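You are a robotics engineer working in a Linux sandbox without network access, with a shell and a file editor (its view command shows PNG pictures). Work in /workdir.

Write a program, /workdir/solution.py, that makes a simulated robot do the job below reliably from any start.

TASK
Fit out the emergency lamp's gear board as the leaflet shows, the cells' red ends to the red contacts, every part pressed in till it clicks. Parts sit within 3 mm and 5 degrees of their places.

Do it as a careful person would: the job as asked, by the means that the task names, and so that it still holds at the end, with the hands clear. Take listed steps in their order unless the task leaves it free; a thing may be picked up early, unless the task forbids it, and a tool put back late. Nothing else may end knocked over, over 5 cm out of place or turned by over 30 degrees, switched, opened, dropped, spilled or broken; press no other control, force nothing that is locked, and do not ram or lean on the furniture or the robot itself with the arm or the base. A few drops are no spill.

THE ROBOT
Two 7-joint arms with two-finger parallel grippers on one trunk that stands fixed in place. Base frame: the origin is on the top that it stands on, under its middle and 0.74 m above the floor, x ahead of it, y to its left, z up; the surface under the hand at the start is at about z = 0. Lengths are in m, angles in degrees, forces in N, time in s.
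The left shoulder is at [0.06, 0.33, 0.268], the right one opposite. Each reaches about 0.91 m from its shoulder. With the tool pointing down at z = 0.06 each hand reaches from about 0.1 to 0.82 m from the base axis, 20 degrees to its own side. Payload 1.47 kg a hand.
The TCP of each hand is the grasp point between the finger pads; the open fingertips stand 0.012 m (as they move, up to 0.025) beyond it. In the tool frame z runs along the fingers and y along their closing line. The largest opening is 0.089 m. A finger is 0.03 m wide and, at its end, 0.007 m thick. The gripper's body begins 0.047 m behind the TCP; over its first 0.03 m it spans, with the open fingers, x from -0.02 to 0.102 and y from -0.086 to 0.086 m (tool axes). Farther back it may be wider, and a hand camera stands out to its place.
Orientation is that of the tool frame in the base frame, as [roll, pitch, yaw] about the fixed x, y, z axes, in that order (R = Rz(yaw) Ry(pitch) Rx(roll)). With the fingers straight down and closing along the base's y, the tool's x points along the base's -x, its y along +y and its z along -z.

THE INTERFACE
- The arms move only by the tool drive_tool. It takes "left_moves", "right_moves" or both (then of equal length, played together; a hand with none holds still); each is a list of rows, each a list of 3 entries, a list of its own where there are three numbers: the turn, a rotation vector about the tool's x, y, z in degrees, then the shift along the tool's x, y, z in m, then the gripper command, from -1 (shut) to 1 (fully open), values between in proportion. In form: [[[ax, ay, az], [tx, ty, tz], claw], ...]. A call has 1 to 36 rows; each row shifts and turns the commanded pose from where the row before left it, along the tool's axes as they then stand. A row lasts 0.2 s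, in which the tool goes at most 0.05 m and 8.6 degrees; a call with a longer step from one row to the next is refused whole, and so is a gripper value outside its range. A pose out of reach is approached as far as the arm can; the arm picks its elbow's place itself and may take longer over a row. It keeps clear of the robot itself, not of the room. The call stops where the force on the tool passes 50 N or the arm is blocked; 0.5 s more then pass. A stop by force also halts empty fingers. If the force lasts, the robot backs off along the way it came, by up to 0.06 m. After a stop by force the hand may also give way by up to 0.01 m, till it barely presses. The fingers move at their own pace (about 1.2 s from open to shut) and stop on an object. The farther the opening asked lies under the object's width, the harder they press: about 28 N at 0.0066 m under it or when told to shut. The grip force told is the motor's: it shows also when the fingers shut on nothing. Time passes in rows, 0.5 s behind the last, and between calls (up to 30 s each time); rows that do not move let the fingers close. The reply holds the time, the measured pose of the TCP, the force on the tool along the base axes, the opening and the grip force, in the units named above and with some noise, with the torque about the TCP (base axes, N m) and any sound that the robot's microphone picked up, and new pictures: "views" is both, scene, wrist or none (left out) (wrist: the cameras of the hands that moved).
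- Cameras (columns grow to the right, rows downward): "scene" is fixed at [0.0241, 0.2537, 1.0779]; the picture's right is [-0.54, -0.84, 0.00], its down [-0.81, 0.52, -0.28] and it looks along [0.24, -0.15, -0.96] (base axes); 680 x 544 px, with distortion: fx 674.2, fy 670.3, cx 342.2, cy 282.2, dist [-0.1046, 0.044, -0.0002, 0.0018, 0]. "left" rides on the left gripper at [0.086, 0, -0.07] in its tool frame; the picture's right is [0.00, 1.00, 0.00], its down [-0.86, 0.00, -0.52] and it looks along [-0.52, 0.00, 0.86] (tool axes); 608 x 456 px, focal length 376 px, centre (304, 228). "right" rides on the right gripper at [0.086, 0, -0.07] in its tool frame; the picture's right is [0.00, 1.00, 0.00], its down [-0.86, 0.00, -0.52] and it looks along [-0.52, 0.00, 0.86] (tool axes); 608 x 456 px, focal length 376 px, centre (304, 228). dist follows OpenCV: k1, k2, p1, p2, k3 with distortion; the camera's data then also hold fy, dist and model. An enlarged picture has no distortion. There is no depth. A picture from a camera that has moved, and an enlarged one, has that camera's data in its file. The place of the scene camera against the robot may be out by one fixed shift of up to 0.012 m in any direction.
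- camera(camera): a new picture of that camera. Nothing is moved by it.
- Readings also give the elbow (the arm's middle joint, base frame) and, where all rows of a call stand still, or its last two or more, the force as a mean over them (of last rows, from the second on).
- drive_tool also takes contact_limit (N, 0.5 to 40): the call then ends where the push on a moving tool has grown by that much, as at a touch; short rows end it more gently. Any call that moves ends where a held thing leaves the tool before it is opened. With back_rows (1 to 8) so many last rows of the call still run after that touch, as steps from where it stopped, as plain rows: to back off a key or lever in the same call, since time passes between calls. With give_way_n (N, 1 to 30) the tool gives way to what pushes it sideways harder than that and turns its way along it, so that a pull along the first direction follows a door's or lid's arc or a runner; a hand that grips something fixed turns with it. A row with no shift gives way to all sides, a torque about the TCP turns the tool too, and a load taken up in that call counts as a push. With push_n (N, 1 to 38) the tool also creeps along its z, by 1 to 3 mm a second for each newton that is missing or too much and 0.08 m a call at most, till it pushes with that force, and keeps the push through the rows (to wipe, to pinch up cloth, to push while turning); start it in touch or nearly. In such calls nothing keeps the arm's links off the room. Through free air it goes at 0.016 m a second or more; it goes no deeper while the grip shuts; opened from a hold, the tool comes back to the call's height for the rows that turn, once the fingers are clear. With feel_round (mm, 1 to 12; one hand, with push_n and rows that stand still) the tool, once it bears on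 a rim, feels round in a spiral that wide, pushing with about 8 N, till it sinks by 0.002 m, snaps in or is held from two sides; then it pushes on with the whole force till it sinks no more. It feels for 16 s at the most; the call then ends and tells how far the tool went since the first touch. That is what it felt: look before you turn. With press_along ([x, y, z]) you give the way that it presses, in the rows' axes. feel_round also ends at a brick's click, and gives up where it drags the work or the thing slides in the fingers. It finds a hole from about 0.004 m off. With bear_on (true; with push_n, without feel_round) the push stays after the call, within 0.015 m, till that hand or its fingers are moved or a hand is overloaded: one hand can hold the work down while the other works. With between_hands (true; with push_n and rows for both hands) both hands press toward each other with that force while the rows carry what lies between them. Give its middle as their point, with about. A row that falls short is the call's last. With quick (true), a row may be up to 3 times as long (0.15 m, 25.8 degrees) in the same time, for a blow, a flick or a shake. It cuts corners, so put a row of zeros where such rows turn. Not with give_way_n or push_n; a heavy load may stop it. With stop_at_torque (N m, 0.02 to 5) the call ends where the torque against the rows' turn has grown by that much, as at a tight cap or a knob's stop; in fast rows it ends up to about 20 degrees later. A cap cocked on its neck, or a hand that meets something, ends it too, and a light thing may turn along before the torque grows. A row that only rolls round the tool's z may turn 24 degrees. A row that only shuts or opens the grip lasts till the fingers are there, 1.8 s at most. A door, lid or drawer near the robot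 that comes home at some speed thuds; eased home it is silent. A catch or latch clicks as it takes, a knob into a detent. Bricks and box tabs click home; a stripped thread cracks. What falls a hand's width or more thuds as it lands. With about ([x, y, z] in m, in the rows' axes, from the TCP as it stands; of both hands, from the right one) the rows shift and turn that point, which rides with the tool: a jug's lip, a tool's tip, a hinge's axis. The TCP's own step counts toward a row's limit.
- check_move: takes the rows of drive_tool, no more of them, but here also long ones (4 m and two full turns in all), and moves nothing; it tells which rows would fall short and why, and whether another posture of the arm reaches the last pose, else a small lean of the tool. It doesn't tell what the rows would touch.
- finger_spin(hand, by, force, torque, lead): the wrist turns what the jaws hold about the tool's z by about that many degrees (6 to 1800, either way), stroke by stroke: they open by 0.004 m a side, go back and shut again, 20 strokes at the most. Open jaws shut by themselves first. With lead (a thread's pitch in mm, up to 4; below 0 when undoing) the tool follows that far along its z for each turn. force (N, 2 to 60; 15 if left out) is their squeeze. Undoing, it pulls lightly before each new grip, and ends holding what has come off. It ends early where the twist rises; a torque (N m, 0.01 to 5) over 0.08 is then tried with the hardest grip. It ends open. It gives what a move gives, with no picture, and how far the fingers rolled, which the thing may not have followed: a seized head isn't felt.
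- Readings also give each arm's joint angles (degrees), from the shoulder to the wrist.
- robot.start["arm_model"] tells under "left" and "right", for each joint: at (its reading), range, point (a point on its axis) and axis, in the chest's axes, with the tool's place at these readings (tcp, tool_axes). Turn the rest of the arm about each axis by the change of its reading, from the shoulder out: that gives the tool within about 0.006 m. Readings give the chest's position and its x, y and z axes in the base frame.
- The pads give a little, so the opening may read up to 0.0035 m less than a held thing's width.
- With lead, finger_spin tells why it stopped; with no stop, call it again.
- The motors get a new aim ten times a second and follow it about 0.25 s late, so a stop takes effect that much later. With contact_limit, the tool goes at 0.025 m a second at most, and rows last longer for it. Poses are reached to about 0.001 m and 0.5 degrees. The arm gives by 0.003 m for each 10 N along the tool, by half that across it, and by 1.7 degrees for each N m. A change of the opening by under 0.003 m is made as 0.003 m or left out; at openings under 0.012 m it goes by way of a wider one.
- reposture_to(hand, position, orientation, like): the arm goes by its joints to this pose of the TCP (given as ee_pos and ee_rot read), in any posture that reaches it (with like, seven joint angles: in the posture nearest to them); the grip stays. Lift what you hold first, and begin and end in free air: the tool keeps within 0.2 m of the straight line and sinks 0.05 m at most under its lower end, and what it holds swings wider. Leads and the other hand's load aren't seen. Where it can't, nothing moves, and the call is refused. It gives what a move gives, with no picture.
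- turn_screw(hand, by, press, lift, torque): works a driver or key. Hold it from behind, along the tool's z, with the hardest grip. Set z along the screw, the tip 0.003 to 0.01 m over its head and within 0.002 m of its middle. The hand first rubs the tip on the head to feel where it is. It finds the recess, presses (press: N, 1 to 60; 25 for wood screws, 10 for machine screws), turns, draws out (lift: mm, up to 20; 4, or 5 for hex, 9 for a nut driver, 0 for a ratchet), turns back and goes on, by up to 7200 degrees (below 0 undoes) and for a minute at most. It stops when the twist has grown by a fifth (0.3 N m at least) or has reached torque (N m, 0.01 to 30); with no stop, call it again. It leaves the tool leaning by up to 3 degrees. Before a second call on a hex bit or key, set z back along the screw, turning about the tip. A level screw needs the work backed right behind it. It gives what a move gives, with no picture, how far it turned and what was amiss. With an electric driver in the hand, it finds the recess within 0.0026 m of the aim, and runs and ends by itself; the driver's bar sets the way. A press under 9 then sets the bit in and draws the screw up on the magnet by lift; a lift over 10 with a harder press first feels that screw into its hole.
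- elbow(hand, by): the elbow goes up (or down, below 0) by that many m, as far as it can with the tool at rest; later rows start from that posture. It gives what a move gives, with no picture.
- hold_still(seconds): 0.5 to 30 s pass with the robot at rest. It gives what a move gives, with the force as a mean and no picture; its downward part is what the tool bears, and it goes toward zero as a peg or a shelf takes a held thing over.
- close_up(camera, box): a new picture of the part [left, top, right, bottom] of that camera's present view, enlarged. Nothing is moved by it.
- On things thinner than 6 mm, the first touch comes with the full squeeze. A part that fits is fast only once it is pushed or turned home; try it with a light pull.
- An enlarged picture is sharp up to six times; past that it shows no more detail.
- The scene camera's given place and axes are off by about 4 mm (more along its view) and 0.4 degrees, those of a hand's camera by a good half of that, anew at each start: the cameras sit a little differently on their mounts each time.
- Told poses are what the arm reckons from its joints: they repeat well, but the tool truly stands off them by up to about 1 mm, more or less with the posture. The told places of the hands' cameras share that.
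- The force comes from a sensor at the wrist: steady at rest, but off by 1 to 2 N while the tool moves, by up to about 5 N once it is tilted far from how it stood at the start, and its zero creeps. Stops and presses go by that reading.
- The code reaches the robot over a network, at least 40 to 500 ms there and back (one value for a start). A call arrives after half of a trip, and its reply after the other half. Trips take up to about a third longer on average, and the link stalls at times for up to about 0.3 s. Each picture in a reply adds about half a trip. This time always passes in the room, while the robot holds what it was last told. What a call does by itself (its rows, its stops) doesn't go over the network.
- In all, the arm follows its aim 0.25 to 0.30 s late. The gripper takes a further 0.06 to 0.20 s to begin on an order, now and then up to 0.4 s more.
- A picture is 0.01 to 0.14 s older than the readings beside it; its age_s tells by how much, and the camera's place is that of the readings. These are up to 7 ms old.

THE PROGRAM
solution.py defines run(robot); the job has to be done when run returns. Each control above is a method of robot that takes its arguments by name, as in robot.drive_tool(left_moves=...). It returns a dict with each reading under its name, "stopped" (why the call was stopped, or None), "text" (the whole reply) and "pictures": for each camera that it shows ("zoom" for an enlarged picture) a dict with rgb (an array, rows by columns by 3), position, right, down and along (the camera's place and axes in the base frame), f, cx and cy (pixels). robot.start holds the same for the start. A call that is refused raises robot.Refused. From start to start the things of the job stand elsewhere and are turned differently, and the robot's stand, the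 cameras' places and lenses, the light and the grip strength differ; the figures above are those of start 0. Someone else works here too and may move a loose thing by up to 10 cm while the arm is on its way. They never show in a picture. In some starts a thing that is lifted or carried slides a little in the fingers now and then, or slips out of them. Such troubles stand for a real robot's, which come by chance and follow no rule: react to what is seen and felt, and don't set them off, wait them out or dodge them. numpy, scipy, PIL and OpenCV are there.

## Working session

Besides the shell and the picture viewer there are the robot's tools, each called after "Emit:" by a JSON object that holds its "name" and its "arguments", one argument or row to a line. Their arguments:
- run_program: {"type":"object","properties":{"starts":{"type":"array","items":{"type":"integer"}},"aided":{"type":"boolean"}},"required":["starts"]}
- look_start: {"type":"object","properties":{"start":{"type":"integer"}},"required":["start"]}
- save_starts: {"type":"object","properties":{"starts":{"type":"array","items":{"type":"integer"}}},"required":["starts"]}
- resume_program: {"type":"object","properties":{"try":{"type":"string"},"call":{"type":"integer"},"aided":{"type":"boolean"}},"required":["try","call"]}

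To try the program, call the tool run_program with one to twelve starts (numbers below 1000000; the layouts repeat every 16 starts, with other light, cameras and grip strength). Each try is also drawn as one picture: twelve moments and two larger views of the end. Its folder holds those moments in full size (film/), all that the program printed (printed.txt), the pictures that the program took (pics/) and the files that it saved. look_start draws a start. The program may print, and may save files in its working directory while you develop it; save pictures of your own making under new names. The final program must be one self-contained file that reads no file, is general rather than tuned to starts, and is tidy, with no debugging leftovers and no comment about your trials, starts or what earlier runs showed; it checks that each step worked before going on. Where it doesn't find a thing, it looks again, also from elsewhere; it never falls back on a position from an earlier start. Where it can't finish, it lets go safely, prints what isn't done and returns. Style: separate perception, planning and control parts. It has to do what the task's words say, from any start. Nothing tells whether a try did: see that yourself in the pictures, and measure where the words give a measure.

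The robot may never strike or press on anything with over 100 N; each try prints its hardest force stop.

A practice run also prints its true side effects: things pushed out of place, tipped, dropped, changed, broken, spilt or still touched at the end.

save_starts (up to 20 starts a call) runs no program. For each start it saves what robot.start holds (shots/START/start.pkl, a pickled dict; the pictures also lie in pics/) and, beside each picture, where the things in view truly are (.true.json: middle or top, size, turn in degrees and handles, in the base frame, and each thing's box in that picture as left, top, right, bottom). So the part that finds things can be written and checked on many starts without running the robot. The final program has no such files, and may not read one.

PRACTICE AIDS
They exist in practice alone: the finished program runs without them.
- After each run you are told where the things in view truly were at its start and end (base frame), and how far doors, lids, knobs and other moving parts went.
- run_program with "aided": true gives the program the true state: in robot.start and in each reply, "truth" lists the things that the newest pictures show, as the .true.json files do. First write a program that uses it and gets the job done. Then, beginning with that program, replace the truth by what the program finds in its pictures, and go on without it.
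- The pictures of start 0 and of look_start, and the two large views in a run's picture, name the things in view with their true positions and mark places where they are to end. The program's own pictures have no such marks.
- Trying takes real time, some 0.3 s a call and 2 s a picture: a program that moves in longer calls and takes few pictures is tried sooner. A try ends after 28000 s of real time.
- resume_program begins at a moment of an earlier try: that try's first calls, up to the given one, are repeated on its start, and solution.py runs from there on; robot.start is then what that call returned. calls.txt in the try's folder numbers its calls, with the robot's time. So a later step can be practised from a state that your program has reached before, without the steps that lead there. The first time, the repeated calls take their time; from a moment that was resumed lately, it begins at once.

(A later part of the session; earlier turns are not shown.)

```bash
cd /workdir && cat src/35_bench.py src/40_robot.py
```

```text
# =============================================================================
# Perception: what is known of the bench
# =============================================================================

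MAP_STEP, MAP_CORNER = 5 * MM, np.array([-0.1, -0.8])
MAP = np.stack(np.meshgrid(np.arange(200), np.arange(340), 0, indexing="ij"), -1)[:, :, 0] * MAP_STEP
MAP[..., :2] += MAP_CORNER
WORK_AREA = np.array([[-0.03, -0.62], [0.66, 0.72]])
SEARCH_GRID = MAP[::5, ::5].reshape(-1, 3)
SHARP_RANGE = 0.42  # the farthest distance at which small parts can be told apart

# Until the leaflet has been seen, all the room in which it may stand is kept clear.
LEAFLET_ZONE = Solid(apply(shift(0.44), LEAFLET.corners * [1.3, 1.7, 1]))


def map_values(grid, points):
    index = np.rint((points[..., :2] - MAP_CORNER) / MAP_STEP).astype(int).clip(0, np.array(grid.shape) - 1)
    return grid[index[..., 0], index[..., 1]]


def large_patches(mask, least):
    _, labels, stats, _ = cv2.connectedComponentsWithStats(mask.astype(np.uint8), connectivity=4)
    return mask & (stats[:, cv2.CC_STAT_AREA] > least)[labels]


def behind_balls(balls, eye, points):
    """Which points have a ball between them and the eye."""
    rays, centres = unit(points - eye), balls[:, :3] - eye
    along = (rays @ centres.T).clip(0, norm(points - eye)[:, None])
    return (norm(centres) ** 2 - 2 * along * (rays @ centres.T) + along ** 2 < balls[:, 3] ** 2).any(1)


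def locate_leaflet(table, pale):
    """The leaflet, if the maps show a pale strip of its width with table before and beside it."""
    def strip(depths, sides):
        return np.array([[x, y * LEAFLET_HALF_WIDTH, 0] for x in depths for y in sides])

    across, ends = np.linspace(-0.975, 0.975, 14), (0.01, 0.025, 0.04)
    x, y, heading = np.meshgrid(np.arange(0.38, 0.6, MAP_STEP), np.arange(-0.25, 0.25, MAP_STEP), np.arange(-10, 11, 2))
    poses = shift(x.ravel(), y.ravel()) @ turn("z", heading.ravel() * DEG)
    inside = map_values(pale & ~table, apply(poses, strip((0.006, 0.025), across))).mean(1)
    poses, inside = poses[inside > 0.7], inside[inside > 0.7]
    before, left, right = (map_values(table, apply(poses, points)).mean(1)
                           for points in (strip([-0.005], across), strip(ends, [1.03]), strip(ends, [-1.03])))
    scores = (4 * inside + 2 * before + left + right) * (before > 0.4) * (left > 0.3) * (right > 0.3)
    return LEAFLET.moved(poses[scores.argmax()]) if scores.any() else None


class Bench:
    """The board, the loose parts, the leaflet and the walls, as the views so far have shown them."""

    def __init__(self):
        self.steps_done = 0
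        self.board, self.loose, self.leaflet = None, [], LEAFLET_ZONE
        self.astray = set()                              # kinds of which one may lie on its side
        self.walls = np.array([0.65, 0.50])              # the room is free at least up to this x and y
        self.table, self.pale, self.bare = np.zeros((3, *MAP.shape[:2]), bool)
        self.unsearched = np.ones(len(SEARCH_GRID))

    @property
    def leaflet_seen(self):
        return self.leaflet is not LEAFLET_ZONE

    def parts(self, kind):
        return [thing for thing in self.loose if thing.kind is kind]

    def may_lie_at(self, points):
        """Where a thing can lie at all."""
        inside = ((points[..., :2] > WORK_AREA[0]) & (points[..., :2] < WORK_AREA[1])).all(-1)
        return inside & (self.leaflet.distance(points + [0, 0, 0.02]) > 0)

    def take_in(self, view, robot_balls, held=()):
        """Brings everything up to date with a whole picture. Tells whether it showed the board."""
        view.block_where(lambda eye, points: behind_balls(robot_balls, eye, points))
        if not self.leaflet_seen:
            self._chart(view)
            self.leaflet = locate_leaflet(self.table, self.pale) or LEAFLET_ZONE
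        view.block_where(lambda eye, points: self.leaflet.entry(eye, points, inset=-6 * MM) < 1)
        self._chart(view)
        board_shown = self._track_board(view, held)
        if not held:
            self._track_parts(view)
            self._mark_searched(view)
        return board_shown

    def _chart(self, view):
        pixels, near = view.project(MAP), norm(MAP - view.eye) < 0.6
        green, tray = (view.read(large_patches(view.masks[colour] & view.free, 12000), pixels) & near
                       for colour in ("green", TRAY_COLOUR))
        self.bare = np.where(view.read(view.free, pixels) & near, green, self.bare)
        self.table |= green | tray
        self.pale |= view.read(view.masks["white"] & view.free, pixels) & near
        for axis in (0, 1):
            spanned = np.flatnonzero(self.table.sum(1 - axis) > 20)
            self.walls[axis] = np.max(MAP_CORNER[axis] + spanned * MAP_STEP, initial=self.walls[axis])

    def _track_board(self, view, held):
        if self.board:
            if view.share_shown(self.board) < 0.4:
                return False
            board = fit([view], self.board, leeway(2, 0.3, 0.2, 1), 4 * MM, held)
            if board.trust > 0.65:
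                self.board = board
                return True
            self.search_again(self.board.place)
        found = detect(view, (board_after(self.steps_done),), held, wanted=self.may_lie_at)
        self.board = found[0] if found and found[0].trust > 0.5 else None
        if self.board:
            self.loose = [thing for thing in self.loose if self.board.distance(thing.place) > 25 * MM]
        return self.board is not None

    def _track_parts(self, view):
        def well_shown(thing):
            return view.share_shown(thing) > 0.9 and view.depth(thing.place) < SHARP_RANGE

        board = [self.board] if self.board else []
        kinds = [kind for kind in KINDS if any(seat.kind is kind for seat in SEATS[self.steps_done:])]
        expected = [thing for thing in self.loose if well_shown(thing)]
        for thing in expected:
            thing.trust /= 2
        for thing in detect(view, kinds, board, expected, self.may_lie_at, self.astray):
            rivals = [other for other in self.loose + board if thing.overlaps(other)]
            if not rivals or well_shown(thing) and self.board not in rivals:
                self.loose = [other for other in self.loose if other not in rivals] + [thing]
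        self.loose = [thing for thing in self.loose if thing.trust > 0.3 and self.may_lie_at(thing.place)]

    def _mark_searched(self, view):
        pixels, near = view.project(SEARCH_GRID), view.depth(SEARCH_GRID) < SHARP_RANGE
        inner = cv2.erode(view.free.astype(np.uint8), np.ones((41, 41), np.uint8), borderValue=0) > 0
        self.unsearched[view.read(np.ones_like(view.free), pixels) & near] *= 0.6
        self.unsearched[view.read(inner, pixels) & near] *= 0.05

    def search_again(self, place):
        """Makes the whole bench worth another look, most of all round this place."""
        self.unsearched = 0.3 + 5 * np.exp(-(norm(SEARCH_GRID - place) / 0.13) ** 2)

    def give_up(self, thing):
        """Notes that a part is no longer where it was."""
        self.loose = [other for other in self.loose if other is not thing]
        self.astray.add(thing.kind)
        self.search_again(thing.place)

    def note_step_done(self):
        self.steps_done += 1
        self.board = replace(self.board, kind=board_after(self.steps_done))

    def is_clear(self, points, gap, ignored=()):
        """Whether all the points keep this far from the things on the bench."""
        return all(norm(points - thing.place).min() > gap + thing.kind.shape.radius or thing.distance(points).min() > gap
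                   for thing in [self.board] + self.loose if thing and thing not in ignored)

    def free_spots(self, radius):
        """A few places with bare table all round them, those in easy reach of both arms first."""
        room = ndimage.distance_transform_edt(self.bare, MAP_STEP)
        spots = SEARCH_GRID[(map_values(room, SEARCH_GRID) > radius) & (np.abs(SEARCH_GRID[:, 0] - 0.3) < 0.17)]
        spots = [spot for spot in spots if self.may_lie_at(spot) and self.is_clear(spot[None] + [0, 0, 5 * MM], radius)]
        chosen = []
        for spot in sorted(spots, key=lambda spot: norm(spot - [0.35, 0, 0]) - 2 * min(map_values(room, spot), 0.09)):
            if len(chosen) < 4 and all(norm(spot - other) > 0.07 for other in chosen):
                chosen.append(spot)
        return chosen


# =============================================================================
# Planning: the arms, the room, and the ways through it
# =============================================================================

SIDES = ("left", "right")
POINTING_DOWN = turn("x", np.pi)
UPPER_ARM = np.array([0.0525, 0.0, 0.293])
FOREARM = np.array([-0.0775, 0.0, 0.3425])
WRIST = np.array([-0.076, 0.0, 0.2473])

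# Capsules round the right arm's links as (link, one end, other end, radius); link 7 is the tool.
LINK_CAPSULES = [
    (0, (0, 0, -0.268), (0, 0, -0.06), 0.048),
    (0, (0, 0, -0.31), (0, 0, -0.31), 0.082),
    (1, (0, -0.008, 0), (0, 0.03, 0), 0.050),
    (2, (0, 0.075, 0), (0, 0.075, 0.09), 0.048),
    (2, (0, 0.06, 0.11), (0, 0, 0.16), 0.046),
    (3, (0, 0, 0.19), (0.0525, 0, 0.293), 0.048),
    (4, (0, -0.07, 0), (-0.0775, -0.06, 0.07), 0.047),
    (4, (-0.0775, -0.03, 0.08), (-0.0775, 0, 0.16), 0.044),
    (5, (0, -0.01, -0.15), (0, -0.07, -0.09), 0.040),
    (5, (0, -0.07, -0.05), (0, -0.06, 0), 0.040),
    (6, (0, -0.02, 0), (-0.076, 0, 0), 0.042),
    (6, (-0.076, 0, -0.02), (-0.076, 0, 0.08), 0.044),
    (7, (0, -0.012, -0.115), (0, 0.012, -0.115), 0.042),
    (7, (0, -0.025, -0.075), (0, 0.025, -0.075), 0.028),
    (7, (0.045, 0, -0.10), (0.086, 0, -0.075), 0.021),
]
TRUNK_CAPSULES = [
    ((0, 0, 0.01), (0, 0, 0.06), 0.052),
    ((0.045, 0, 0.095), (-0.08, 0, 0.095), 0.032),
    ((0, 0, 0.10), (-0.20, 0, 0.80), 0.028),
]
TRUNK_BALLS = np.vstack([capsule_balls(*capsule) for capsule in TRUNK_CAPSULES])
HAND_BALLS = np.vstack([capsule_balls(*capsule) for link, *capsule in LINK_CAPSULES if link == 7])
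FINGER_WIDTH = 31 * MM


def tip_reach(opening):
    """How far the fingertips stand beyond the TCP; they swing forward as they shut."""
    return np.sqrt(0.055 ** 2 - (opening / 2 - 0.009) ** 2) - 0.030


def finger_solids(opening):
    """The fingers in the tool frame: plate, backing, knuckle and link of each."""
    tip, inner = tip_reach(opening) / MM, opening / 2 / MM
    return [block(0, side * (inner + (near + far) / 2), width, far - near, tip - top, tip - bottom)
            for side in (-1, 1)
            for width, near, far, bottom, top in ((31, 0, 7, 0, 38), (17, 7, 13, 8, 38), (29, 2, 19, 38, 70),
                                                  (18, 19, 48, 48, 85))]


def finger_balls(opening):
    tip, inner = tip_reach(opening), opening / 2
    return np.array([[0, side * (inner + out), tip - up, radius] for side in (-1, 1)
                     for out, up, radius in ((0.003, 0.014, 0.016), (0.008, 0.038, 0.017), (0.020, 0.068, 0.023))])


def hand_pose(position, heading, lean=0.0):
    """A tool pointing down, its camera on the heading's side; a positive lean lifts the camera."""
    return shift(*position) @ turn("z", heading) @ POINTING_DOWN @ turn("y", lean)


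class Chain:
    """Kinematics and outline of one arm. The left arm mirrors the right one."""

    def __init__(self, side, start):
        model = start["arm_model"][side]
        self.mirror = np.sign(model["axis"][0][2])
        self.signs = np.array([self.mirror, 1] * 3 + [self.mirror])
        self.shoulder = np.add(model["point"][0], start["chest position"])
        self.limits = np.array(model["range"]) * DEG
        balls = [(link, ball * [1, self.mirror, 1, 1])
                 for link, *capsule in LINK_CAPSULES for ball in capsule_balls(*capsule)]
        self.ball_links = np.array([link for link, _ in balls])
        self.link_balls = np.array([ball for _, ball in balls])

    def frames(self, joints):
        """The frames of the foot, the six links and the tool, for one posture or many."""
        a = np.moveaxis(np.asarray(joints) * self.signs, -1, 0)
        steps = [turn("z", a[0]), turn("y", a[1]), turn("z", a[2]), shift(*UPPER_ARM) @ turn("y", a[3]),
                 shift(*FOREARM) @ turn("z", a[4]), turn("y", a[5]), shift(*WRIST) @ turn("z", a[6] + np.pi)]
        foot = np.broadcast_to(shift(*self.shoulder), steps[0].shape)
        return np.stack(list(itertools.accumulate(steps, np.matmul, initial=foot)), -3)

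    def tool(self, joints):
        return self.frames(joints)[..., 7, :, :]

    def balls(self, joints, extra):
        """Centres, radii and link numbers of the outline, with extra balls given in the tool frame."""
        balls, links = np.vstack([self.link_balls, extra]), np.r_[self.ball_links, np.full(len(extra), 7)]
        frames = self.frames(joints)[..., links, :3, :]
        return np.einsum("...kij,kj->...ki", frames[..., :3], balls[:, :3]) + frames[..., 3], balls[:, 3], links

    def postures(self, pose, margin=7 * DEG):
        """The elbow-up postures that reach a pose, sampled along the last joint."""
        a7 = np.arange(-174, 175, 2) * DEG
        wrist = pose @ turn("z", -np.pi - a7) @ shift(*-WRIST)
        span = place_of(wrist) - self.shoulder
        upper, fore = norm(UPPER_ARM), norm(FOREARM)
        bend = (norm(span) ** 2 - upper ** 2 - fore ** 2) / (2 * upper * fore)
        a4 = (np.arccos(np.clip(bend, -1, 1)) + np.arctan2(UPPER_ARM[0], UPPER_ARM[2])
              - np.arctan2(FOREARM[0], FOREARM[2]))
        from_elbow = apply(turn("y", -a4), UPPER_ARM) + FOREARM
        from_wrist = np.einsum("nji,nj->ni", wrist[:, :3, :3], span)
        square = from_elbow[:, 0] ** 2 - from_wrist[:, 1] ** 2
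        across = np.sign(from_elbow[:, 0]) * np.sqrt(np.maximum(square, 0))
        found = []
        for reach in (across, -across):
            a6 = wrap(np.arctan2(reach, from_elbow[:, 2]) - np.arctan2(from_wrist[:, 0], from_wrist[:, 2]))
            a5 = wrap(np.arctan2(0, from_elbow[:, 0]) - np.arctan2(from_wrist[:, 1], reach))
            rest = wrist @ turn("y", -a6) @ turn("z", -a5) @ turn("y", -a4)
            for way in (1, -1):
                a1 = np.arctan2(way * rest[:, 1, 2], way * rest[:, 0, 2])
                a2 = way * np.arccos(np.clip(rest[:, 2, 2], -1, 1))
                a3 = np.arctan2(way * rest[:, 2, 1], -way * rest[:, 2, 0])
                joints = np.stack([a1, a2, a3, a4, a5, a6, a7], 1) * self.signs
                found.append(joints[(np.abs(bend) < 0.98) & (square > 0)])
        joints = np.vstack(found)
        margins = np.where(np.arange(7) == 3, margin / 4, margin)
        within = ((joints > self.limits[:, 0] + margins) & (joints < self.limits[:, 1] - margins)).all(1)
        return joints[within & (np.abs(joints[:, [0, 2, 4]]) < np.array([140, 110, 70]) * DEG).all(1) & (joints[:, 5] > -40 * DEG)]
```

```bash
cd /workdir && cat src/45_planner.py
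```

```text
FULL_OPENING, SHUT = 0.0888, 0.0
RELEASE_GAP = 5 * MM
CARRY_HEIGHT = 0.068   # of the lowest point of the hand and its load
TRANSIT_FLOOR = 0.050  # nothing on the bench is higher
LEANS = np.arange(-30, 61, 15) * DEG


class Setback(Exception):
    """A step went wrong in a way that another try may put right."""


@dataclass(eq=False)
class Grasp:
    thing: Thing
    hold: np.ndarray  # the tool's pose in the part's frame
    width: float
    lean: float
    cost: float

    def __post_init__(self):
        self.pose = self.thing.pose @ self.hold


@dataclass(eq=False)
class Transfer:
    """How an arm takes a part to a goal, with the postures from which it goes down at either end."""
    arm: "Arm"
    grasp: Grasp
    opening: float
    goal: np.ndarray
    over_part: np.ndarray
    over_goal: np.ndarray
    cost: float
    to_seat: bool = False


@lru_cache(maxsize=64)
def finger_points(opening):
    solids = finger_solids(opening)
    return np.vstack([np.r_[solid.corners, solid.edges(4 * MM)[:, 0], solid.spots(6 * MM)[:, 0]] for solid in solids[:3] + solids[4:7]])


@lru_cache(maxsize=None)
def bearing_points(kind, axis):
    """The points of a part on which pads that close along this axis can bear."""
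    body = kind.shape.solids[0].corners
    on_line = kind.round_about not in (None, axis)
    return np.array(list(itertools.product(*(
        [0.0] if k == axis or on_line and k != kind.round_about
        else np.arange(body[:, k].min() + 1 * MM, body[:, k].max(), (1 if on_line else 2) * MM) for k in range(3)))))


def levelled(thing):
    """A round part that lies on its side, rolled so that one of its axes is level."""
    axis = thing.kind.round_about
    if axis is None or abs(thing.pose[2, axis]) > 0.7:
        return thing.pose
    return thing.pose @ turn("xyz"[axis], np.arctan2(-thing.pose[2, (axis + 1) % 3], thing.pose[2, (axis + 2) % 3]))


def grasps_of(thing, leans=LEANS, offsets=np.linspace(-1, 1, 9)):
    """The ways to pinch a part from above, with the fingertips clear of what it stands on."""
    kind, size = thing.kind, thing.kind.shape.size
    roll = inverse(thing.pose) @ levelled(thing)
    upward = (thing.pose @ roll)[2, :3]
    top = np.abs(upward).argmax()
    up = np.eye(3)[top] * np.sign(upward[top])
    depth = size[top] / 2 - (kind.grip_height if up[2] > 0 else 2.5 * MM)
    spins = turn("z", np.array([0, 30, 60]) * DEG) if kind.round_about == top else [roll]
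    for axis in (k for k in range(3) if k != top and size[k] < 0.07):
        points, tip = bearing_points(kind, axis), tip_reach(size[axis])
        farthest = max(0.35 * size[3 - top - axis], 13 * MM)
        for closing, lean, offset in itertools.product(np.outer((1, -1), np.eye(3)[axis]), leans, offsets):
            ahead, low_corner = np.cross(up, closing), max(FINGER_WIDTH / 2 * abs(np.sin(lean)) - kind.let_go_at / 2, 0)
            hold = make_pose(Rotation.from_matrix(np.transpose([ahead, closing, -up])), ahead * offset * farthest + up * (low_corner - depth))
            hold = hold @ turn("y", lean) @ shift(z=-tip)
            x, _, z = apply(inverse(hold), points).T
            borne = ((np.abs(x) < FINGER_WIDTH / 2) & (z < tip - 1.5 * MM)).sum()
            if borne >= 8:
                awkward = axis != 1 and kind.round_about != top
                cost = abs(lean) / (15 * DEG) + 1.2 * abs(offset) + 12 / min(borne, 24) + 2 * awkward
                yield from (Grasp(thing, spin @ hold, size[axis], lean, cost) for spin in spins)


def load_balls(load):
    """Balls round a part that is given in the tool frame."""
    size = load.kind.shape.size
    radius = norm(np.sort(size)[:2]) / 2
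    end = np.eye(3)[size.argmax()] * max(size.max() / 2 - 0.6 * radius, 0)
    return capsule_balls(apply(load.pose, end), apply(load.pose, -end), radius)


def hand_balls(opening, load=None):
    return np.vstack([finger_balls(opening), load_balls(load)]) if load else finger_balls(opening)


def at_carry_height(tool, opening, load=None):
    points = np.vstack([finger_points(opening)] + ([apply(load.pose, load.kind.shape.corners)] if load else []))
    return raised(tool, CARRY_HEIGHT - apply(tool, points)[:, 2].min())


def looking_at(target, distance, heading, lean):
    """The tool pose from which the camera has the target a little above the middle of its picture."""
    tool = hand_pose((0, 0, 0), heading, lean)
    return shift(*(target - apply(tool @ CAMERA_MOUNT, unit([0, -0.1, 1]) * distance))) @ tool


def discomfort(joints):
    """How far postures are from those that the arm keeps to by itself."""
    bent = np.abs(joints) / DEG
    return bent[:, 2] / 200 + bent[:, 4] / 60 + np.maximum(bent[:, 6] - 135, 0) / 30


def joint_travel(first, second):
    return norm((first - second) * [1, 1, 0.7, 1, 0.5, 0.5, 0.3])


class Planner:
    """Chooses grasps, postures, viewpoints and routes that keep clear of the room and of the robot."""

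    def __init__(self, bench, arms, scene_camera):
        self.bench, self.arms = bench, arms
        self.fixed_balls = np.vstack([TRUNK_BALLS, np.r_[scene_camera, 0.09]])
        self.random = np.random.default_rng(0)
        self.failed_grasps = []
        self.parked = {}
        for arm in arms:
            outward = np.sign(arm.chain.shoulder[1])
            joints = arm.chain.postures(hand_pose(arm.chain.shoulder + [0.22, 0.04 * outward, 0.12], 0.0))
            self.parked[arm] = joints[discomfort(joints).argmin()]

    def other(self, arm):
        return self.arms[1 - self.arms.index(arm)]

    def robot_balls(self, looking):
        """All of the robot that can get in the way of this arm's camera."""
        rows = [TRUNK_BALLS]
        for arm in self.arms:
            centres, radii, links = arm.chain.balls(arm.joints, finger_balls(arm.width))
            rows.append(np.c_[centres, radii][(links < 6) | (arm is not looking)])
        return np.vstack(rows)

    def room(self, arm, joints, extra, hand_floor=TRANSIT_FLOOR, other_joints=None):
        """For each posture, the room to spare at the walls, the bench, the leaflet, the rest, and the arm itself."""
        centres, radii, links = arm.chain.balls(joints, extra)
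        other = self.other(arm)
        other_balls = other.chain.balls(self.parked[other] if other_joints is None else other_joints,
                                        finger_balls(FULL_OPENING))
        obstacles = np.vstack([self.fixed_balls, np.c_[other_balls[0], other_balls[1] + 0.015]])
        moving = centres[:, links > 1]
        apart = cdist(moving.reshape(-1, 3), obstacles[:, :3]) - obstacles[:, 3]
        gaps = np.array([(self.bench.walls - moving[..., :2]).min(-1) - 0.03,
                         moving[..., 2] - np.where(links[links > 1] < 7, TRANSIT_FLOOR, hand_floor),
                         self.bench.leaflet.distance(moving) - 0.012,
                         apart.min(1).reshape(moving.shape[:2]) - 0.01]) - radii[links > 1]
        first, second = np.nonzero(links[:, None] - links > np.where(links[:, None] == 7, 1, 2))
        itself = norm(centres[:, first] - centres[:, second]) - radii[first] - radii[second] - 0.005
        return np.c_[gaps.min(-1).T, itself.min(-1)]

    def posture(self, arm, tool, extra, down_to=None):
        """The best posture for a pose and its cost, or None; the arm must be free to go straight down to another."""
        joints = arm.chain.postures(tool)
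        lower = joints if down_to is None else arm.chain.postures(down_to)
        lower = lower[np.abs(lower[:, 6]) < 163 * DEG]
        if not len(joints) or not len(lower):
            return None
        lower = lower[discomfort(lower).argsort()[:48:2]]
        apart = cdist(lower, joints)
        joints, cost = joints[apart.argmin(1)], discomfort(lower)
        for count in (1, len(joints)):
            room = self.room(arm, joints[:count], extra)[:, [0, 2, 3, 4]].min(1)
            low_room = self.room(arm, lower[:count], extra, hand_floor=TRANSIT_FLOOR if down_to is None else -1.0)
            room = np.where(low_room[:, 1] > 0, np.minimum(room, low_room[:, [0, 2, 3, 4]].min(1)), -1)
            if room[0] > 0.025:
                break
        cost = np.where((room > 0) & (apart.min(1)[:count] < 0.8), cost[:count] + np.maximum(0.025 - room, 0) * 60, np.inf)
        return (joints[cost.argmin()], cost.min()) if np.isfinite(cost.min()) else None

    def hand_fits(self, tool, opening, ignored=()):
        """Whether the hand at this pose keeps off the table and the things on it."""
        tips, body = apply(tool, finger_points(opening)), apply(tool, HAND_BALLS[:, :3])
        if tips[:, 2].min() < 1 * MM or (body[:, 2] - HAND_BALLS[:, 3]).min() < 14 * MM:
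            return False
        low = body[:, 2] - HAND_BALLS[:, 3] < TRANSIT_FLOOR
        return self.bench.is_clear(tips, 1.2 * MM, ignored) and all(
            self.bench.is_clear(centre[None], radius, ignored) for centre, radius in zip(body[low], HAND_BALLS[low, 3]))

    def work_posture(self, arm, tool, opening, load=None):
        """The posture at carry height from which the arm goes down to this pose, and its cost, or None."""
        return self.posture(arm, at_carry_height(tool, opening, load), hand_balls(opening, load), down_to=tool)

    def press_posture(self, arm, top):
        """An arm, a pose that has its shut fingertips on this point, and the posture over it; the nearest first."""
        for presser, lean, spin in itertools.product((arm, self.other(arm)), (0, 15, -15, 30), (0, 1, -1, 2, -2, 3, -3)):
            tool = hand_pose(top, heading_of(arm.aim) + spin * 30 * DEG, lean * DEG)
            tool = tool @ shift(np.sign(lean) * FINGER_WIDTH / 2, 0, -tip_reach(SHUT))
            posture = self.hand_fits(raised(tool, 1 * MM), SHUT) and self.work_posture(presser, tool, SHUT)
            if posture and posture[1] < 1.5:
                return presser, tool, posture[0]
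        raise Setback("no hand gets at its top")

    def views_round(self, arm, target, distance):
        """Postures that look at a target from three sides, in the order in which the wrist passes them."""
        found = [self.posture(arm, looking_at(target, distance, heading, 10 * DEG), finger_balls(FULL_OPENING))
                 for heading in circle(18)]
        postures = sorted((posture[0] for posture in found if posture), key=lambda joints: joints[6] * -np.sign(arm.joints[6] or 1))
        return [postures[k * len(postures) // 6] for k in (1, 3, 5)] if len(postures) >= 3 else postures

    def search_view(self, interest):
        """The arm and the posture from which a camera sees most of what is of interest, or None."""
        targets = [np.array([x, y, 0]) for x in np.arange(0.1, 0.55, 0.1) for y in np.arange(-0.5, 0.65, 0.1)]
        tools = np.array([looking_at(target, 0.33, heading, 20 * DEG) for target in targets for heading in circle(8)])
        x, y, depth = np.moveaxis(apply(inverse(tools @ CAMERA_MOUNT), SEARCH_GRID), -1, 0)
        seen = (depth < SHARP_RANGE) & (np.abs(x) < 0.75 * depth) & (y > -0.55 * depth) & (y < 0.12 * depth)
        gains = seen @ interest * self.random.uniform(0.85, 1, len(tools))
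        choices = []
        for index in np.argsort(-gains):
            for arm in self.arms:
                posture = self.posture(arm, tools[index], finger_balls(FULL_OPENING))
                if posture:
                    effort = posture[1] + joint_travel(arm.joints, posture[0]) + 2 * self.other(arm).at_work
                    choices.append((gains[index] / (8 + effort), arm, posture[0]))
            if len(choices) >= 10:
                break
        return max(choices, key=lambda choice: choice[0])[1:] if choices else None

    def route(self, arm, goal):
        """Postures that lead the arm to the goal, nowhere with less room than at either end or than is ample."""
        start, extra = arm.joints, hand_balls(arm.width, arm.load)

        def room(joints):
            return self.room(arm, joints, extra, other_joints=self.other(arm).joints)

        def free(first, second):
            count = 2 + int(joint_travel(first, second) / (2 * DEG))
            return (room(np.linspace(first, second, count)) > least).all()

        least = np.minimum(room(np.array([start, goal])).min(0) - 3 * MM, [0.01, 0.0, 0.02, 0.02, 0.01])
        if free(start, goal):
            return [goal]
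        count = 300
        shares = self.random.uniform(-0.3, 1.3, (count, 2)).clip(0, 1)[:, [0, 0, 0, 0, 0, 0, 1]]
        detours = self.random.normal(size=(count, 7)) * self.random.uniform(3, 35, (count, 1)) * DEG
        detours[:, 5] = detours[:, 5] / 3 - detours[:, 1] - detours[:, 3]
        nodes = (start + shares * (goal - start) + detours).clip(*(arm.chain.limits + [8 * DEG, -8 * DEG]).T)
        nodes = np.vstack([start, goal, nodes[(room(nodes) > least + 5 * MM).all(1)][:90]])
        lengths, checked = joint_travel(nodes[:, None], nodes) + 0.15, set()
        while True:
            before = dijkstra(lengths, indices=1, return_predecessors=True)[1]
            if before[0] < 0:
                raise Setback(f"no free way for the {arm.side} arm")
            path = [0]
            while path[-1] != 1:
                path.append(before[path[-1]])
            for first, second in zip(path, path[1:]):
                if (first, second) not in checked and not free(nodes[first], nodes[second]):
                    lengths[first, second] = lengths[second, first] = 0
                    break
                checked.add((first, second))
            else:
                return list(nodes[path[1:]])


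class TransferSearch:
    """Looks for the best way to bring a part to its seat, straight or by way of a new grasp."""

    def __init__(self, planner, seat):
        self.planner, self.bench, self.kind = planner, planner.bench, seat.kind
        self.seat_poses = raised(self.bench.board.pose @ seat.pose, seat.kind.let_go_at) @ seat.kind.alike
        self.known = {}

    def best(self, things, arms, may_detour):
        grasps = [grasp for thing in things for grasp in grasps_of(thing)]
        for grasp in grasps:
            failures = sum(np.all(np.less(gap_between(grasp.pose, pose), (5 * MM, 10 * DEG)))
                           for pose in self.planner.failed_grasps)
            grasp.cost += 2 * (1 - grasp.thing.trust) + 3 * failures
        for jostling in (False, True):
            direct = self._cheapest(self._to_seat(grasps), arms, jostling)
            if direct and (direct.cost < 6 or not may_detour):
                return replace(direct, to_seat=True)
            detour = self._cheapest(self._to_table(grasps), arms, jostling)
            if direct or detour:
                return detour if not direct or detour and detour.cost < direct.cost else replace(direct, to_seat=True)
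        raise Setback("no grasp reaches it")

    def _to_seat(self, grasps):
        return [(grasp.cost, grasp, self.seat_poses) for grasp in grasps if tilt_of(levelled(grasp.thing)) < 35 * DEG]

    def _onward_cost(self, pose):
        """What it would cost to bring the part to its seat from this pose on the table."""
        grasps = [grasp for grasp in grasps_of(Thing(self.kind, pose), [0.0], [0, 1]) if grasp.cost < 2]
        onward = self._cheapest(self._to_seat(grasps), self.planner.arms, jostling=True)
        return min(onward.cost, 5) if onward else 5

    def _to_table(self, grasps):
        """Ways to set a part down on bare table, turned toward upright; it may topple the last few degrees."""
        kind, options = self.kind, []
        spots = self.bench.free_spots(kind.shape.radius + 25 * MM)
        places = [shift(*spot) @ turn("z", heading) for spot in spots for heading in circle(12)]
        onward = [0 if kind.round_about == 2 else self._onward_cost(raised(place, kind.shape.size[2] / 2)) for place in places]
        topple = (30 if kind.round_about == 2 else 12) * DEG
        for grasp, swing in itertools.product(grasps, (0, np.pi / 2, -np.pi / 2, np.pi / 2 - topple, topple - np.pi / 2)):
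            if not LEANS[0] - 4 * DEG < grasp.lean + swing < LEANS[-1] + 4 * DEG:
                continue
            resting = hand_pose((0, 0, 0), 0.0, grasp.lean + np.sign(swing) * np.pi / 2) @ inverse(grasp.hold)
            tool = hand_pose((0, 0, 0), 0.0, grasp.lean + swing)
            part, quarters_left = tool @ inverse(grasp.hold), round(tilt_of(resting) / (np.pi / 2))
            bottom = apply(part, kind.shape.corners)[:, 2].min()
            lowest = min(bottom, apply(tool, finger_points(grasp.width))[:, 2].min() - 2 * MM)
            cost = grasp.cost + (bottom - lowest) / (2 * MM) + (0 < abs(swing) < np.pi / 2) + 12 * quarters_left
            part = turn("z", 0 if quarters_left else -heading_of(resting)) @ shift(-part[0, 3], -part[1, 3], -lowest) @ part
            options += [(cost + later, grasp, [place @ part]) for place, later in zip(places, onward)]
        return options

    def _once(self, function, tool, *arguments):
        key = (function, tool.round(4).tobytes(), *arguments)
            self.known[key] = function(tool, *arguments)

    def _opening(self, tool, grasp, jostling):
        ignored = self.bench.loose if jostling else [grasp.thing]
        return next((grasp.width + gap for gap in (14 * MM, 8 * MM)
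                     if self.planner.hand_fits(tool, grasp.width + gap, ignored)), None)

    def _posture(self, tool, arm, opening):
        return self.planner.work_posture(arm, tool, opening)

    def _cheapest(self, options, arms, jostling):
        """Among the cheapest workable options of (cost, grasp, goals), the one that suits an arm best."""
        best, limit = None, np.inf
        for cost, grasp, goals in sorted(options, key=lambda option: option[0]):
            if cost > limit:
                break
            opening = self._once(self._opening, grasp.pose, grasp, jostling)
            for arm in arms if opening else ():
                over_part = self._once(self._posture, grasp.pose, arm, opening)
                for goal in goals if over_part else ():
                    tool, release = goal @ grasp.hold, grasp.width + RELEASE_GAP
                    over_goal = self._once(self._posture, tool, arm, release)
                    if over_goal and self._once(self.planner.hand_fits, tool, release, (grasp.thing,)):
                        way = joint_travel(arm.joints, over_part[0]) + joint_travel(over_part[0], over_goal[0])
                        total = cost + over_part[1] + over_goal[1] + 0.3 * way + (opening < grasp.width + 10 * MM)
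                        limit = min(limit, max(cost + 0.2, total - 2))
                        if best is None or total < best.cost:
                            best = Transfer(arm, grasp, opening, goal, over_part[0], over_goal[0], total)
        return best
```

```bash
cd /workdir && cat src/50_control.py src/60_job.py
```

```text
# =============================================================================
# Control: moving an arm, feeling, and taking pictures
# =============================================================================

MOST_ROWS = 32


class Arm:
    """One arm with its gripper and camera. Its aim is the commanded pose, its pose the measured one."""

    def __init__(self, robot, side):
        self.robot, self.side, self.chain = robot, side, Chain(side, robot.start)
        self.mount, self.calibrated = CAMERA_MOUNT, False
        self.opening = FULL_OPENING
        self.load = None      # the part that it holds, in the tool frame
        self.at_work = True   # away from its parking place
        self.clicks = 0
        self._read(robot.start)
        self.aim = self.pose

    @property
    def held(self):
        return replace(self.load, pose=self.pose @ self.load.pose)

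    def _read(self, reply):
        def reading(name):
            return np.array(reply[f"{self.side}_{name}"])

        self.pose = make_pose(Rotation.from_euler("xyz", reading("ee_rot"), degrees=True), reading("ee_pos"))
        self.joints, self.force = reading("joint angles") * DEG, reading("contact_force")
        self.width = float(reading("gripper_width"))
        self.clicks += "snap" in str(reply.get("heard"))

    def _command(self, control, **arguments):
        try:
            reply = control(**arguments)
        except self.robot.Refused as refusal:
            raise Setback(f"the {self.side} arm refused a move: {refusal}") from refusal
        self._read(reply)
        if reply["stopped"]:
            self.aim = self.pose
        if self.load and self.width < 4 * MM:
            lost, self.load = self.held, None
            raise Dropped(lost)
        return reply

    def _drive(self, poses, **options):
        claw = float(np.clip(2 * self.opening / FULL_OPENING - 1, -1, 1))
        steps = [pose_step(inverse(first) @ second) for first, second in zip([self.aim, *poses], poses)]
        self.aim = poses[-1]
        rows = [[(step[3:] / DEG).tolist(), step[:3].tolist(), claw] for step in steps]
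        return self._command(self.robot.drive_tool, **{f"{self.side}_moves": rows}, **options)

    def travel(self, route):
        """Goes through the postures in hops so short that the arm keeps to the planned way."""
        for start, end in zip([self.joints, *route], route):
            hops = int(np.ceil(max(np.abs((end - start) / DEG / ([45] * 6 + [120])).max(), 1)))
            for joints in np.linspace(start, end, hops + 1)[1:]:
                self.aim = self.chain.tool(joints)
                angles = Rotation.from_matrix(self.aim[:3, :3]).as_euler("xyz", degrees=True)
                reply = self._command(self.robot.reposture_to, hand=self.side, position=place_of(self.aim).tolist(),
                                      orientation=angles.tolist(), like=(joints / DEG).tolist())
                if reply["stopped"]:
                    raise Setback(f"the {self.side} arm was stopped on its way")

    def move(self, target, stride=20 * MM, contact=None):
        """Goes straight to a pose; tells whether it got there without meeting a push of so many newtons."""
        start = self.aim
        line = pose_step(inverse(start) @ target)
        count = int(np.ceil(max(norm(line[:3]) / stride, norm(line[3:]) / (5 * DEG), 1)))
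        poses = [start @ step_pose(line * (k + 1) / count) for k in range(count)]
        for first in range(0, count, MOST_ROWS):
            reply = self._drive(poses[first:first + MOST_ROWS], **({"contact_limit": contact} if contact else {}))
            if reply["stopped"]:
                if "row's line" in reply["stopped"]:
                    share = place_of(inverse(start) @ self.pose) @ line[:3] / max(line[:3] @ line[:3], 1e-12)
                    self.aim = start @ step_pose(line * np.clip(share, 0, 1))
                return False
        return True

    def rise(self):
        """Goes straight up to carry height."""
        target = at_carry_height(self.aim, self.width, self.load)
        if target[2, 3] > self.aim[2, 3] + 1 * MM:
            self.move(target)

    def set_opening(self, opening):
        if opening != self.opening:
            self.opening = opening
            self._drive([self.aim])

    def press(self, most_force, most_travel):
        """From a touch, pushes down step by step till it hears a click. Tells whether it did.

        The arm yields toward its shoulder as it pushes, so the aim leans that way to keep the push straight.
        """
        self._drive([self.aim] * 2)
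        clicks, top, rest_force = self.clicks, self.pose[2, 3], self.force
        inward = unit((self.chain.shoulder - place_of(self.aim)) * [1, 1, 0])
        push = np.zeros(3)
        while self.clicks == clicks and push[2] < most_force and top - self.pose[2, 3] < most_travel:
            lag = self.pose[2, 3] - self.aim[2, 3]
            step = [0, 0, -3 * MM] + (1.2 * MM * inward if push[2] > 2 else 0) + push * [1, 1, 0] / 5000
            if self._drive([shift(*step) @ self.aim] * 3)["stopped"] or lag > 30 * MM:
                break
            push = self.force - rest_force
            print("   press", round(1000 * (top - self.pose[2, 3]), 1), push.round(1), self.clicks - clicks)
        self.move(raised(self.pose, 3 * MM))
        return self.clicks > clicks

    def feel_in(self):
        """Feels round with the held part till it sinks into its seat."""
        self._drive([self.aim] * 3, push_n=12, feel_round=3)
        self.aim = self.pose

    def _view(self, picture):
        view = View(picture, place_of(self.pose), self.mount)
        margin = int((1 if self.calibrated else 3) * MM * view.focal / 0.11)
        view.free &= ~view.outline(finger_solids(self.width), view.tool, margin)
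        return view

    def first_view(self):
        return self._view(self.robot.start["pictures"][self.side])

    def look(self):
        picture = self._drive([self.aim], views="wrist")["pictures"][self.side]
        return self._view(picture)

    def look_closely(self, points):
        """An enlarged view of the part of the picture that has these points in it."""
        whole = self.robot.start["pictures"][self.side]
        size = np.array(whole["rgb"].shape[1::-1])
        local = apply(inverse(self.pose @ self.mount), points)
        pixels = [whole["cx"], whole["cy"]] + whole["f"] * local[:, :2] / np.maximum(local[:, 2:], 0.02)
        half = size / 2 * np.clip(((np.ptp(pixels, axis=0) + 50) / size).max(), 0.25, 1)
        middle = np.clip((pixels.min(0) + pixels.max(0)) / 2, half, size - half)
        box = np.r_[middle - half, middle + half].astype(int).tolist()
        return self._view(self.robot.close_up(camera=self.side, box=box)["pictures"]["zoom"])


class Dropped(Setback):
    """A part has left the fingers."""

    def __init__(self, thing):
        super().__init__(f"the {thing.kind.name} slipped out of the fingers")
        self.thing = thing


# =============================================================================
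# The job
# =============================================================================

TRIES_PER_STEP = 10
VIEWS_PER_SEARCH = 24
HOVER = 6 * MM  # over the height at which a part may first meet the board


def upright_over(goal, thing):
    """The goal, turned so that the thing gets there with the least turning."""
    kind = thing.kind
    if kind.round_about is None:
        return min(goal @ kind.alike, key=lambda pose: gap_between(pose, thing.pose)[1])
    least, _ = Rotation.align_vectors(goal[:3, kind.round_about], thing.pose[:3, kind.round_about])
    return make_pose(least * Rotation.from_matrix(thing.pose[:3, :3]), place_of(goal))


class Job:
    def __init__(self, robot):
        self.arms = [Arm(robot, side) for side in SIDES]
        self.bench = Bench()
        self.planner = Planner(self.bench, self.arms, robot.start["pictures"]["scene"]["position"])
        self.placed_by = None  # the arm that has put the present step's part into its seat

    def run(self):
        for arm in self.arms:
            self.bench.take_in(arm.first_view(), self.planner.robot_balls(arm))
        for number, seat in enumerate(SEATS, 1):
            if not self.do_step(seat):
                print("Not done:", ", ".join(seat.kind.name for seat in SEATS[number - 1:]))
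                break
            print(f"{number}. {seat.kind.name}: clicked into place")
        for arm in self.arms:
            self.park(arm)

    def do_step(self, seat):
        self.may_detour = True
        for _ in range(TRIES_PER_STEP):
            try:
                self.find_board()
                if not self.placed_by:
                    self.bring(seat)
                if self.placed_by:
                    self.press_home(self.placed_by, seat)
                    return True
            except Setback as setback:
                print(f"Setback with the {seat.kind.name}: {setback}")
                self.recover(setback)
        return False

    # ----- getting about and looking -----

    def park(self, arm):
        if arm.at_work:
            arm.rise()
            arm.travel(self.planner.route(arm, self.planner.parked[arm]))
            arm.at_work = False

    def go(self, arm, joints):
        self.park(self.planner.other(arm))
        arm.at_work = True
        arm.rise()
        if joint_travel(arm.joints, joints) > 0.5 * DEG:
            arm.travel(self.planner.route(arm, joints))

    def look(self, arm, held=()):
        view = arm.look()
        view.shows_board = self.bench.take_in(view, self.planner.robot_balls(arm), held)
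        return view

    def search(self, found, interest=1.0):
        """Looks where the bench has been seen least, till something is found. Tells whether it was."""
        for _ in range(VIEWS_PER_SEARCH):
            if found():
                break
            open_ground = self.bench.may_lie_at(SEARCH_GRID) & (SEARCH_GRID[:, :2] < self.bench.walls + 0.1).all(1)
            choice = self.planner.search_view(self.bench.unsearched * open_ground * interest)
            if choice is None:
                break
            arm, joints = choice
            self.go(arm, joints)
            arm.set_opening(FULL_OPENING)
            self.look(arm)
        return bool(found())

    def find_board(self):
        if not self.bench.leaflet_seen and self.bench.steps_done == 0:
            self.search(lambda: self.bench.leaflet_seen, np.exp(-(norm((SEARCH_GRID - [0.45, 0, 0]) / [0.1, 0.35, 1]) ** 2)))
        if not self.search(lambda: self.bench.board, np.exp(-(norm(SEARCH_GRID - [0.28, 0, 0]) / 0.25) ** 2)):
            raise Setback("the board is nowhere to be seen")

    def calibrate(self, arm):
        """Finds how the arm's camera truly sits, by looking at the board from three sides."""
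        views = []
        for joints in self.planner.views_round(arm, self.bench.board.place, 0.26):
            self.go(arm, joints)
            arm.set_opening(FULL_OPENING)
            before = self.bench.board
            view = self.look(arm)
            if not view.shows_board or gap_between(before.pose, self.bench.board.pose)[0] > 10 * MM:
                raise Setback("the board has moved")
            views.append(view)
        if len(views) == 3:
            level = shift(*self.bench.board.place[:2]) @ turn("z", heading_of(self.bench.board.pose))
            arm.mount = calibrated_mount(views, replace(self.bench.board, pose=level))
            print("   mount", (pose_step(inverse(CAMERA_MOUNT) @ arm.mount) / leeway(1, 1, 1, 1)).round(2))
        arm.calibrated = True

    # ----- fetching a part -----

    def bring(self, seat):
        """Takes a part to its seat, or to where it can be grasped better."""
        if not self.search(lambda: self.bench.parts(seat.kind) and self.bench.board):
            self.bench.astray.add(seat.kind)
            raise Setback("it is nowhere to be seen")
        transfer = TransferSearch(self.planner, seat).best(self.bench.parts(seat.kind), self.arms, self.may_detour)
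        if not transfer.arm.calibrated:
            self.calibrate(transfer.arm)
        transfer = self.line_up(seat, transfer)
        self.pick_up(transfer)
        self.go(transfer.arm, transfer.over_goal)
        if transfer.to_seat:
            self.put_in(transfer.arm, seat)
        else:
            self.set_down(transfer.arm, transfer.goal)
            self.may_detour = False

    def line_up(self, seat, transfer):
        """Goes over the part and plans anew by what shows there, till the hand is over the grasp."""
        arm = transfer.arm
        for _ in range(3):
            self.go(arm, transfer.over_part)
            arm.set_opening(transfer.opening)
            expected = transfer.grasp.thing
            self.look(arm)
            if expected in self.bench.loose:
                self.bench.give_up(expected)
            near = [thing for thing in self.bench.parts(seat.kind) if norm(thing.place - expected.place) < 20 * MM]
            if not near or not self.bench.board:
                raise Setback("it is not where it was")
            transfer = TransferSearch(self.planner, seat).best(near, [arm], self.may_detour)
            if np.abs(transfer.over_part - arm.joints).max() < 25 * DEG:
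                return transfer
        raise Setback("it can't be made out")

    def pick_up(self, transfer):
        arm, grasp = transfer.arm, transfer.grasp
        thing, others = grasp.thing, [other for other in self.bench.loose if other is not grasp.thing] + [self.bench.board]
        print("   pick", arm.side, (thing.place / MM).round(1), round(heading_of(thing.pose) / DEG), round(tilt_of(thing.pose) / DEG), round(thing.trust, 2), "lean", round(grasp.lean / DEG), "cost", round(transfer.cost, 1), transfer.to_seat)
        arm.move(at_carry_height(grasp.pose, transfer.opening))
        arm.set_opening(transfer.opening)
        self.planner.failed_grasps.append(grasp.pose)
        if not arm.move(grasp.pose, stride=5 * MM, contact=5) and arm.pose[2, 3] > grasp.pose[2, 3] + 1.5 * MM:
            raise Setback("the fingers met something on their way down")
        view = arm.look_closely(apply(thing.pose, thing.kind.shape.corners))
        seen = fit([view], thing, leeway(1, 0.7, 1.5, 2), 2 * MM, others)
        distance, angle = gap_between(seen.pose, thing.pose)
        print("   low look", round(seen.trust, 2), (pose_step(inverse(thing.pose) @ seen.pose) / leeway(1, 1, 1, 1)).round(1))
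        if seen.trust < 0.45 or distance > 4 * MM:
            raise Setback("it is not between the fingers")
        arm.set_opening(SHUT)
        if not -4 * MM < arm.width - grasp.width < 1.5 * MM:
            arm.set_opening(transfer.opening)
            raise Setback(f"the fingers closed to {arm.width / MM:.1f} mm, not to {grasp.width / MM:.1f} mm")
        self.planner.failed_grasps.pop()
        self.bench.loose.remove(thing)
        arm.load = replace(seen, pose=between_pads(inverse(arm.pose) @ seen.pose, inverse(grasp.hold)))
        arm.rise()

    # ----- putting it in -----

    def check_load(self, arm, view):
        """Brings the held part's pose in the fingers up to date; it may have slid."""
        thing = replace(arm.load, pose=view.tool @ arm.load.pose)
        doubt = np.array([1.5 * MM, 0.4 * MM, 1.0 * MM, 0.5 * DEG, 2 * DEG, 0.5 * DEG])
        seen = fit([view], thing, doubt, 2.5 * MM, axes=view.tool[:3, :3])
        print("   load", round(seen.trust, 2), (pose_step(inverse(thing.pose) @ seen.pose) / leeway(1, 1, 1, 1)).round(1))
        if seen.trust < 0.5:
            raise Setback("it can't be made out in the fingers")
        arm.load = replace(seen, pose=inverse(view.tool) @ seen.pose)

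    def tool_at_seat(self, arm, seat):
        return upright_over(self.bench.board.pose @ seat.pose, arm.held) @ inverse(arm.load.pose)

    def put_in(self, arm, seat):
        """Lowers the held part till its seat guides it, and lets go of it there."""
        kind = seat.kind
        view = self.look(arm, [arm.held])
        if not self.bench.board:
            raise Setback("the board has moved")
        self.check_load(arm, view)
        arm.move(at_carry_height(self.tool_at_seat(arm, seat), arm.width, arm.load))
        for attempt in range(3):
            arm.move(raised(self.tool_at_seat(arm, seat), kind.lead_in + HOVER), stride=5 * MM, contact=4)
            seat_corners = apply(self.bench.board.pose @ seat.pose, kind.shape.corners * [1.3, 1.3, 1] + [0, 0, 0])
            view = arm.look_closely(np.r_[apply(arm.held.pose, kind.shape.corners), seat_corners + [0.012, 0.012, 0], seat_corners - [0.012, 0.012, 0]])
            self.check_load(arm, view)
            board = fit([view], self.bench.board, leeway(1, 0.3, 0.15, 0.3), 2 * MM, [arm.held])
            print("   board", round(board.trust, 2), (pose_step(inverse(self.bench.board.pose) @ board.pose) / leeway(1, 1, 1, 1)).round(1))
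            if board.trust < 0.5:
                raise Setback("the board has moved")
            self.bench.board = board
            target = self.tool_at_seat(arm, seat)
            arm.move(raised(target, kind.lead_in + HOVER / 2), contact=6)
            arm.move(raised(target, kind.let_go_at), stride=2 * MM, contact=4)
            height = arm.pose[2, 3] - target[2, 3]
            print("   touch", round(height / MM, 1), ((place_of(arm.pose) - place_of(target))[:2] / MM).round(1), arm.force, arm.clicks)
            if height > kind.guided_from and attempt == 2:
                arm.feel_in()
                height = arm.pose[2, 3] - target[2, 3]
            if height <= kind.guided_from:
                self.let_go(arm)
                self.placed_by = arm
                return
        raise Setback("it doesn't go into its seat")

    def let_go(self, arm):
        thing, arm.load = arm.held, None
        arm.set_opening(arm.width + RELEASE_GAP)
        return thing

    def press_home(self, arm, seat):
        """Presses the part with the shut fingertips till it clicks, and checks where it sits."""
        part = self.bench.board.pose @ seat.pose
        top = apply(part, [0, 0, seat.kind.shape.size[2] / 2])
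        arm, tool, joints = self.planner.press_posture(arm, top)
        self.go(arm, joints)
        arm.set_opening(SHUT)
        arm.move(raised(tool, 10 * MM), contact=5)
        clicks = arm.clicks
        arm.move(raised(tool, -4 * MM), stride=2 * MM, contact=3)
        print("   top", round((arm.pose[2, 3] - tool[2, 3]) / MM, 1), arm.force, arm.clicks - clicks)
        clicked = arm.clicks > clicks or arm.press(36, 10 * MM)
        arm.move(raised(at_carry_height(tool, SHUT), 10 * MM))
        expected = Thing(seat.kind, part)
        view = self.look(arm, [expected])
        self.placed_by = None
        expected.pose = self.bench.board.pose @ seat.pose
        seen = fit([view], expected, leeway(1, 0.5, 1, 2), 2 * MM, [self.bench.board])
        print("   check", round(seen.trust, 2), (pose_step(inverse(expected.pose) @ seen.pose) / leeway(1, 1, 1, 1)).round(1), clicked)
        self.bench.note_step_done()

    def set_down(self, arm, goal):
        tool = goal @ inverse(arm.load.pose)
        arm.move(tool, stride=3 * MM, contact=3)
        thing = self.let_go(arm)
        arm.set_opening(min(arm.width + 10 * MM, FULL_OPENING))
        arm.rise()
        self.bench.give_up(thing)

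    def recover(self, setback):
        if isinstance(setback, Dropped):
            self.bench.give_up(setback.thing)
        for arm in self.arms:
            if arm.load:
                raise setback
            if arm.at_work:
                arm.rise()


def between_pads(seen, planned):
    """A part's pose in the tool frame once the pads have centred and squared it."""
    pitch = Rotation.from_matrix(seen[:3, :3] @ planned[:3, :3].T).as_rotvec()[1]
    pose = turn("y", pitch) @ planned
    pose[:3, 3] = seen[0, 3], 0.0, seen[2, 3]
    return pose


def run(robot):
    Job(robot).run()
```

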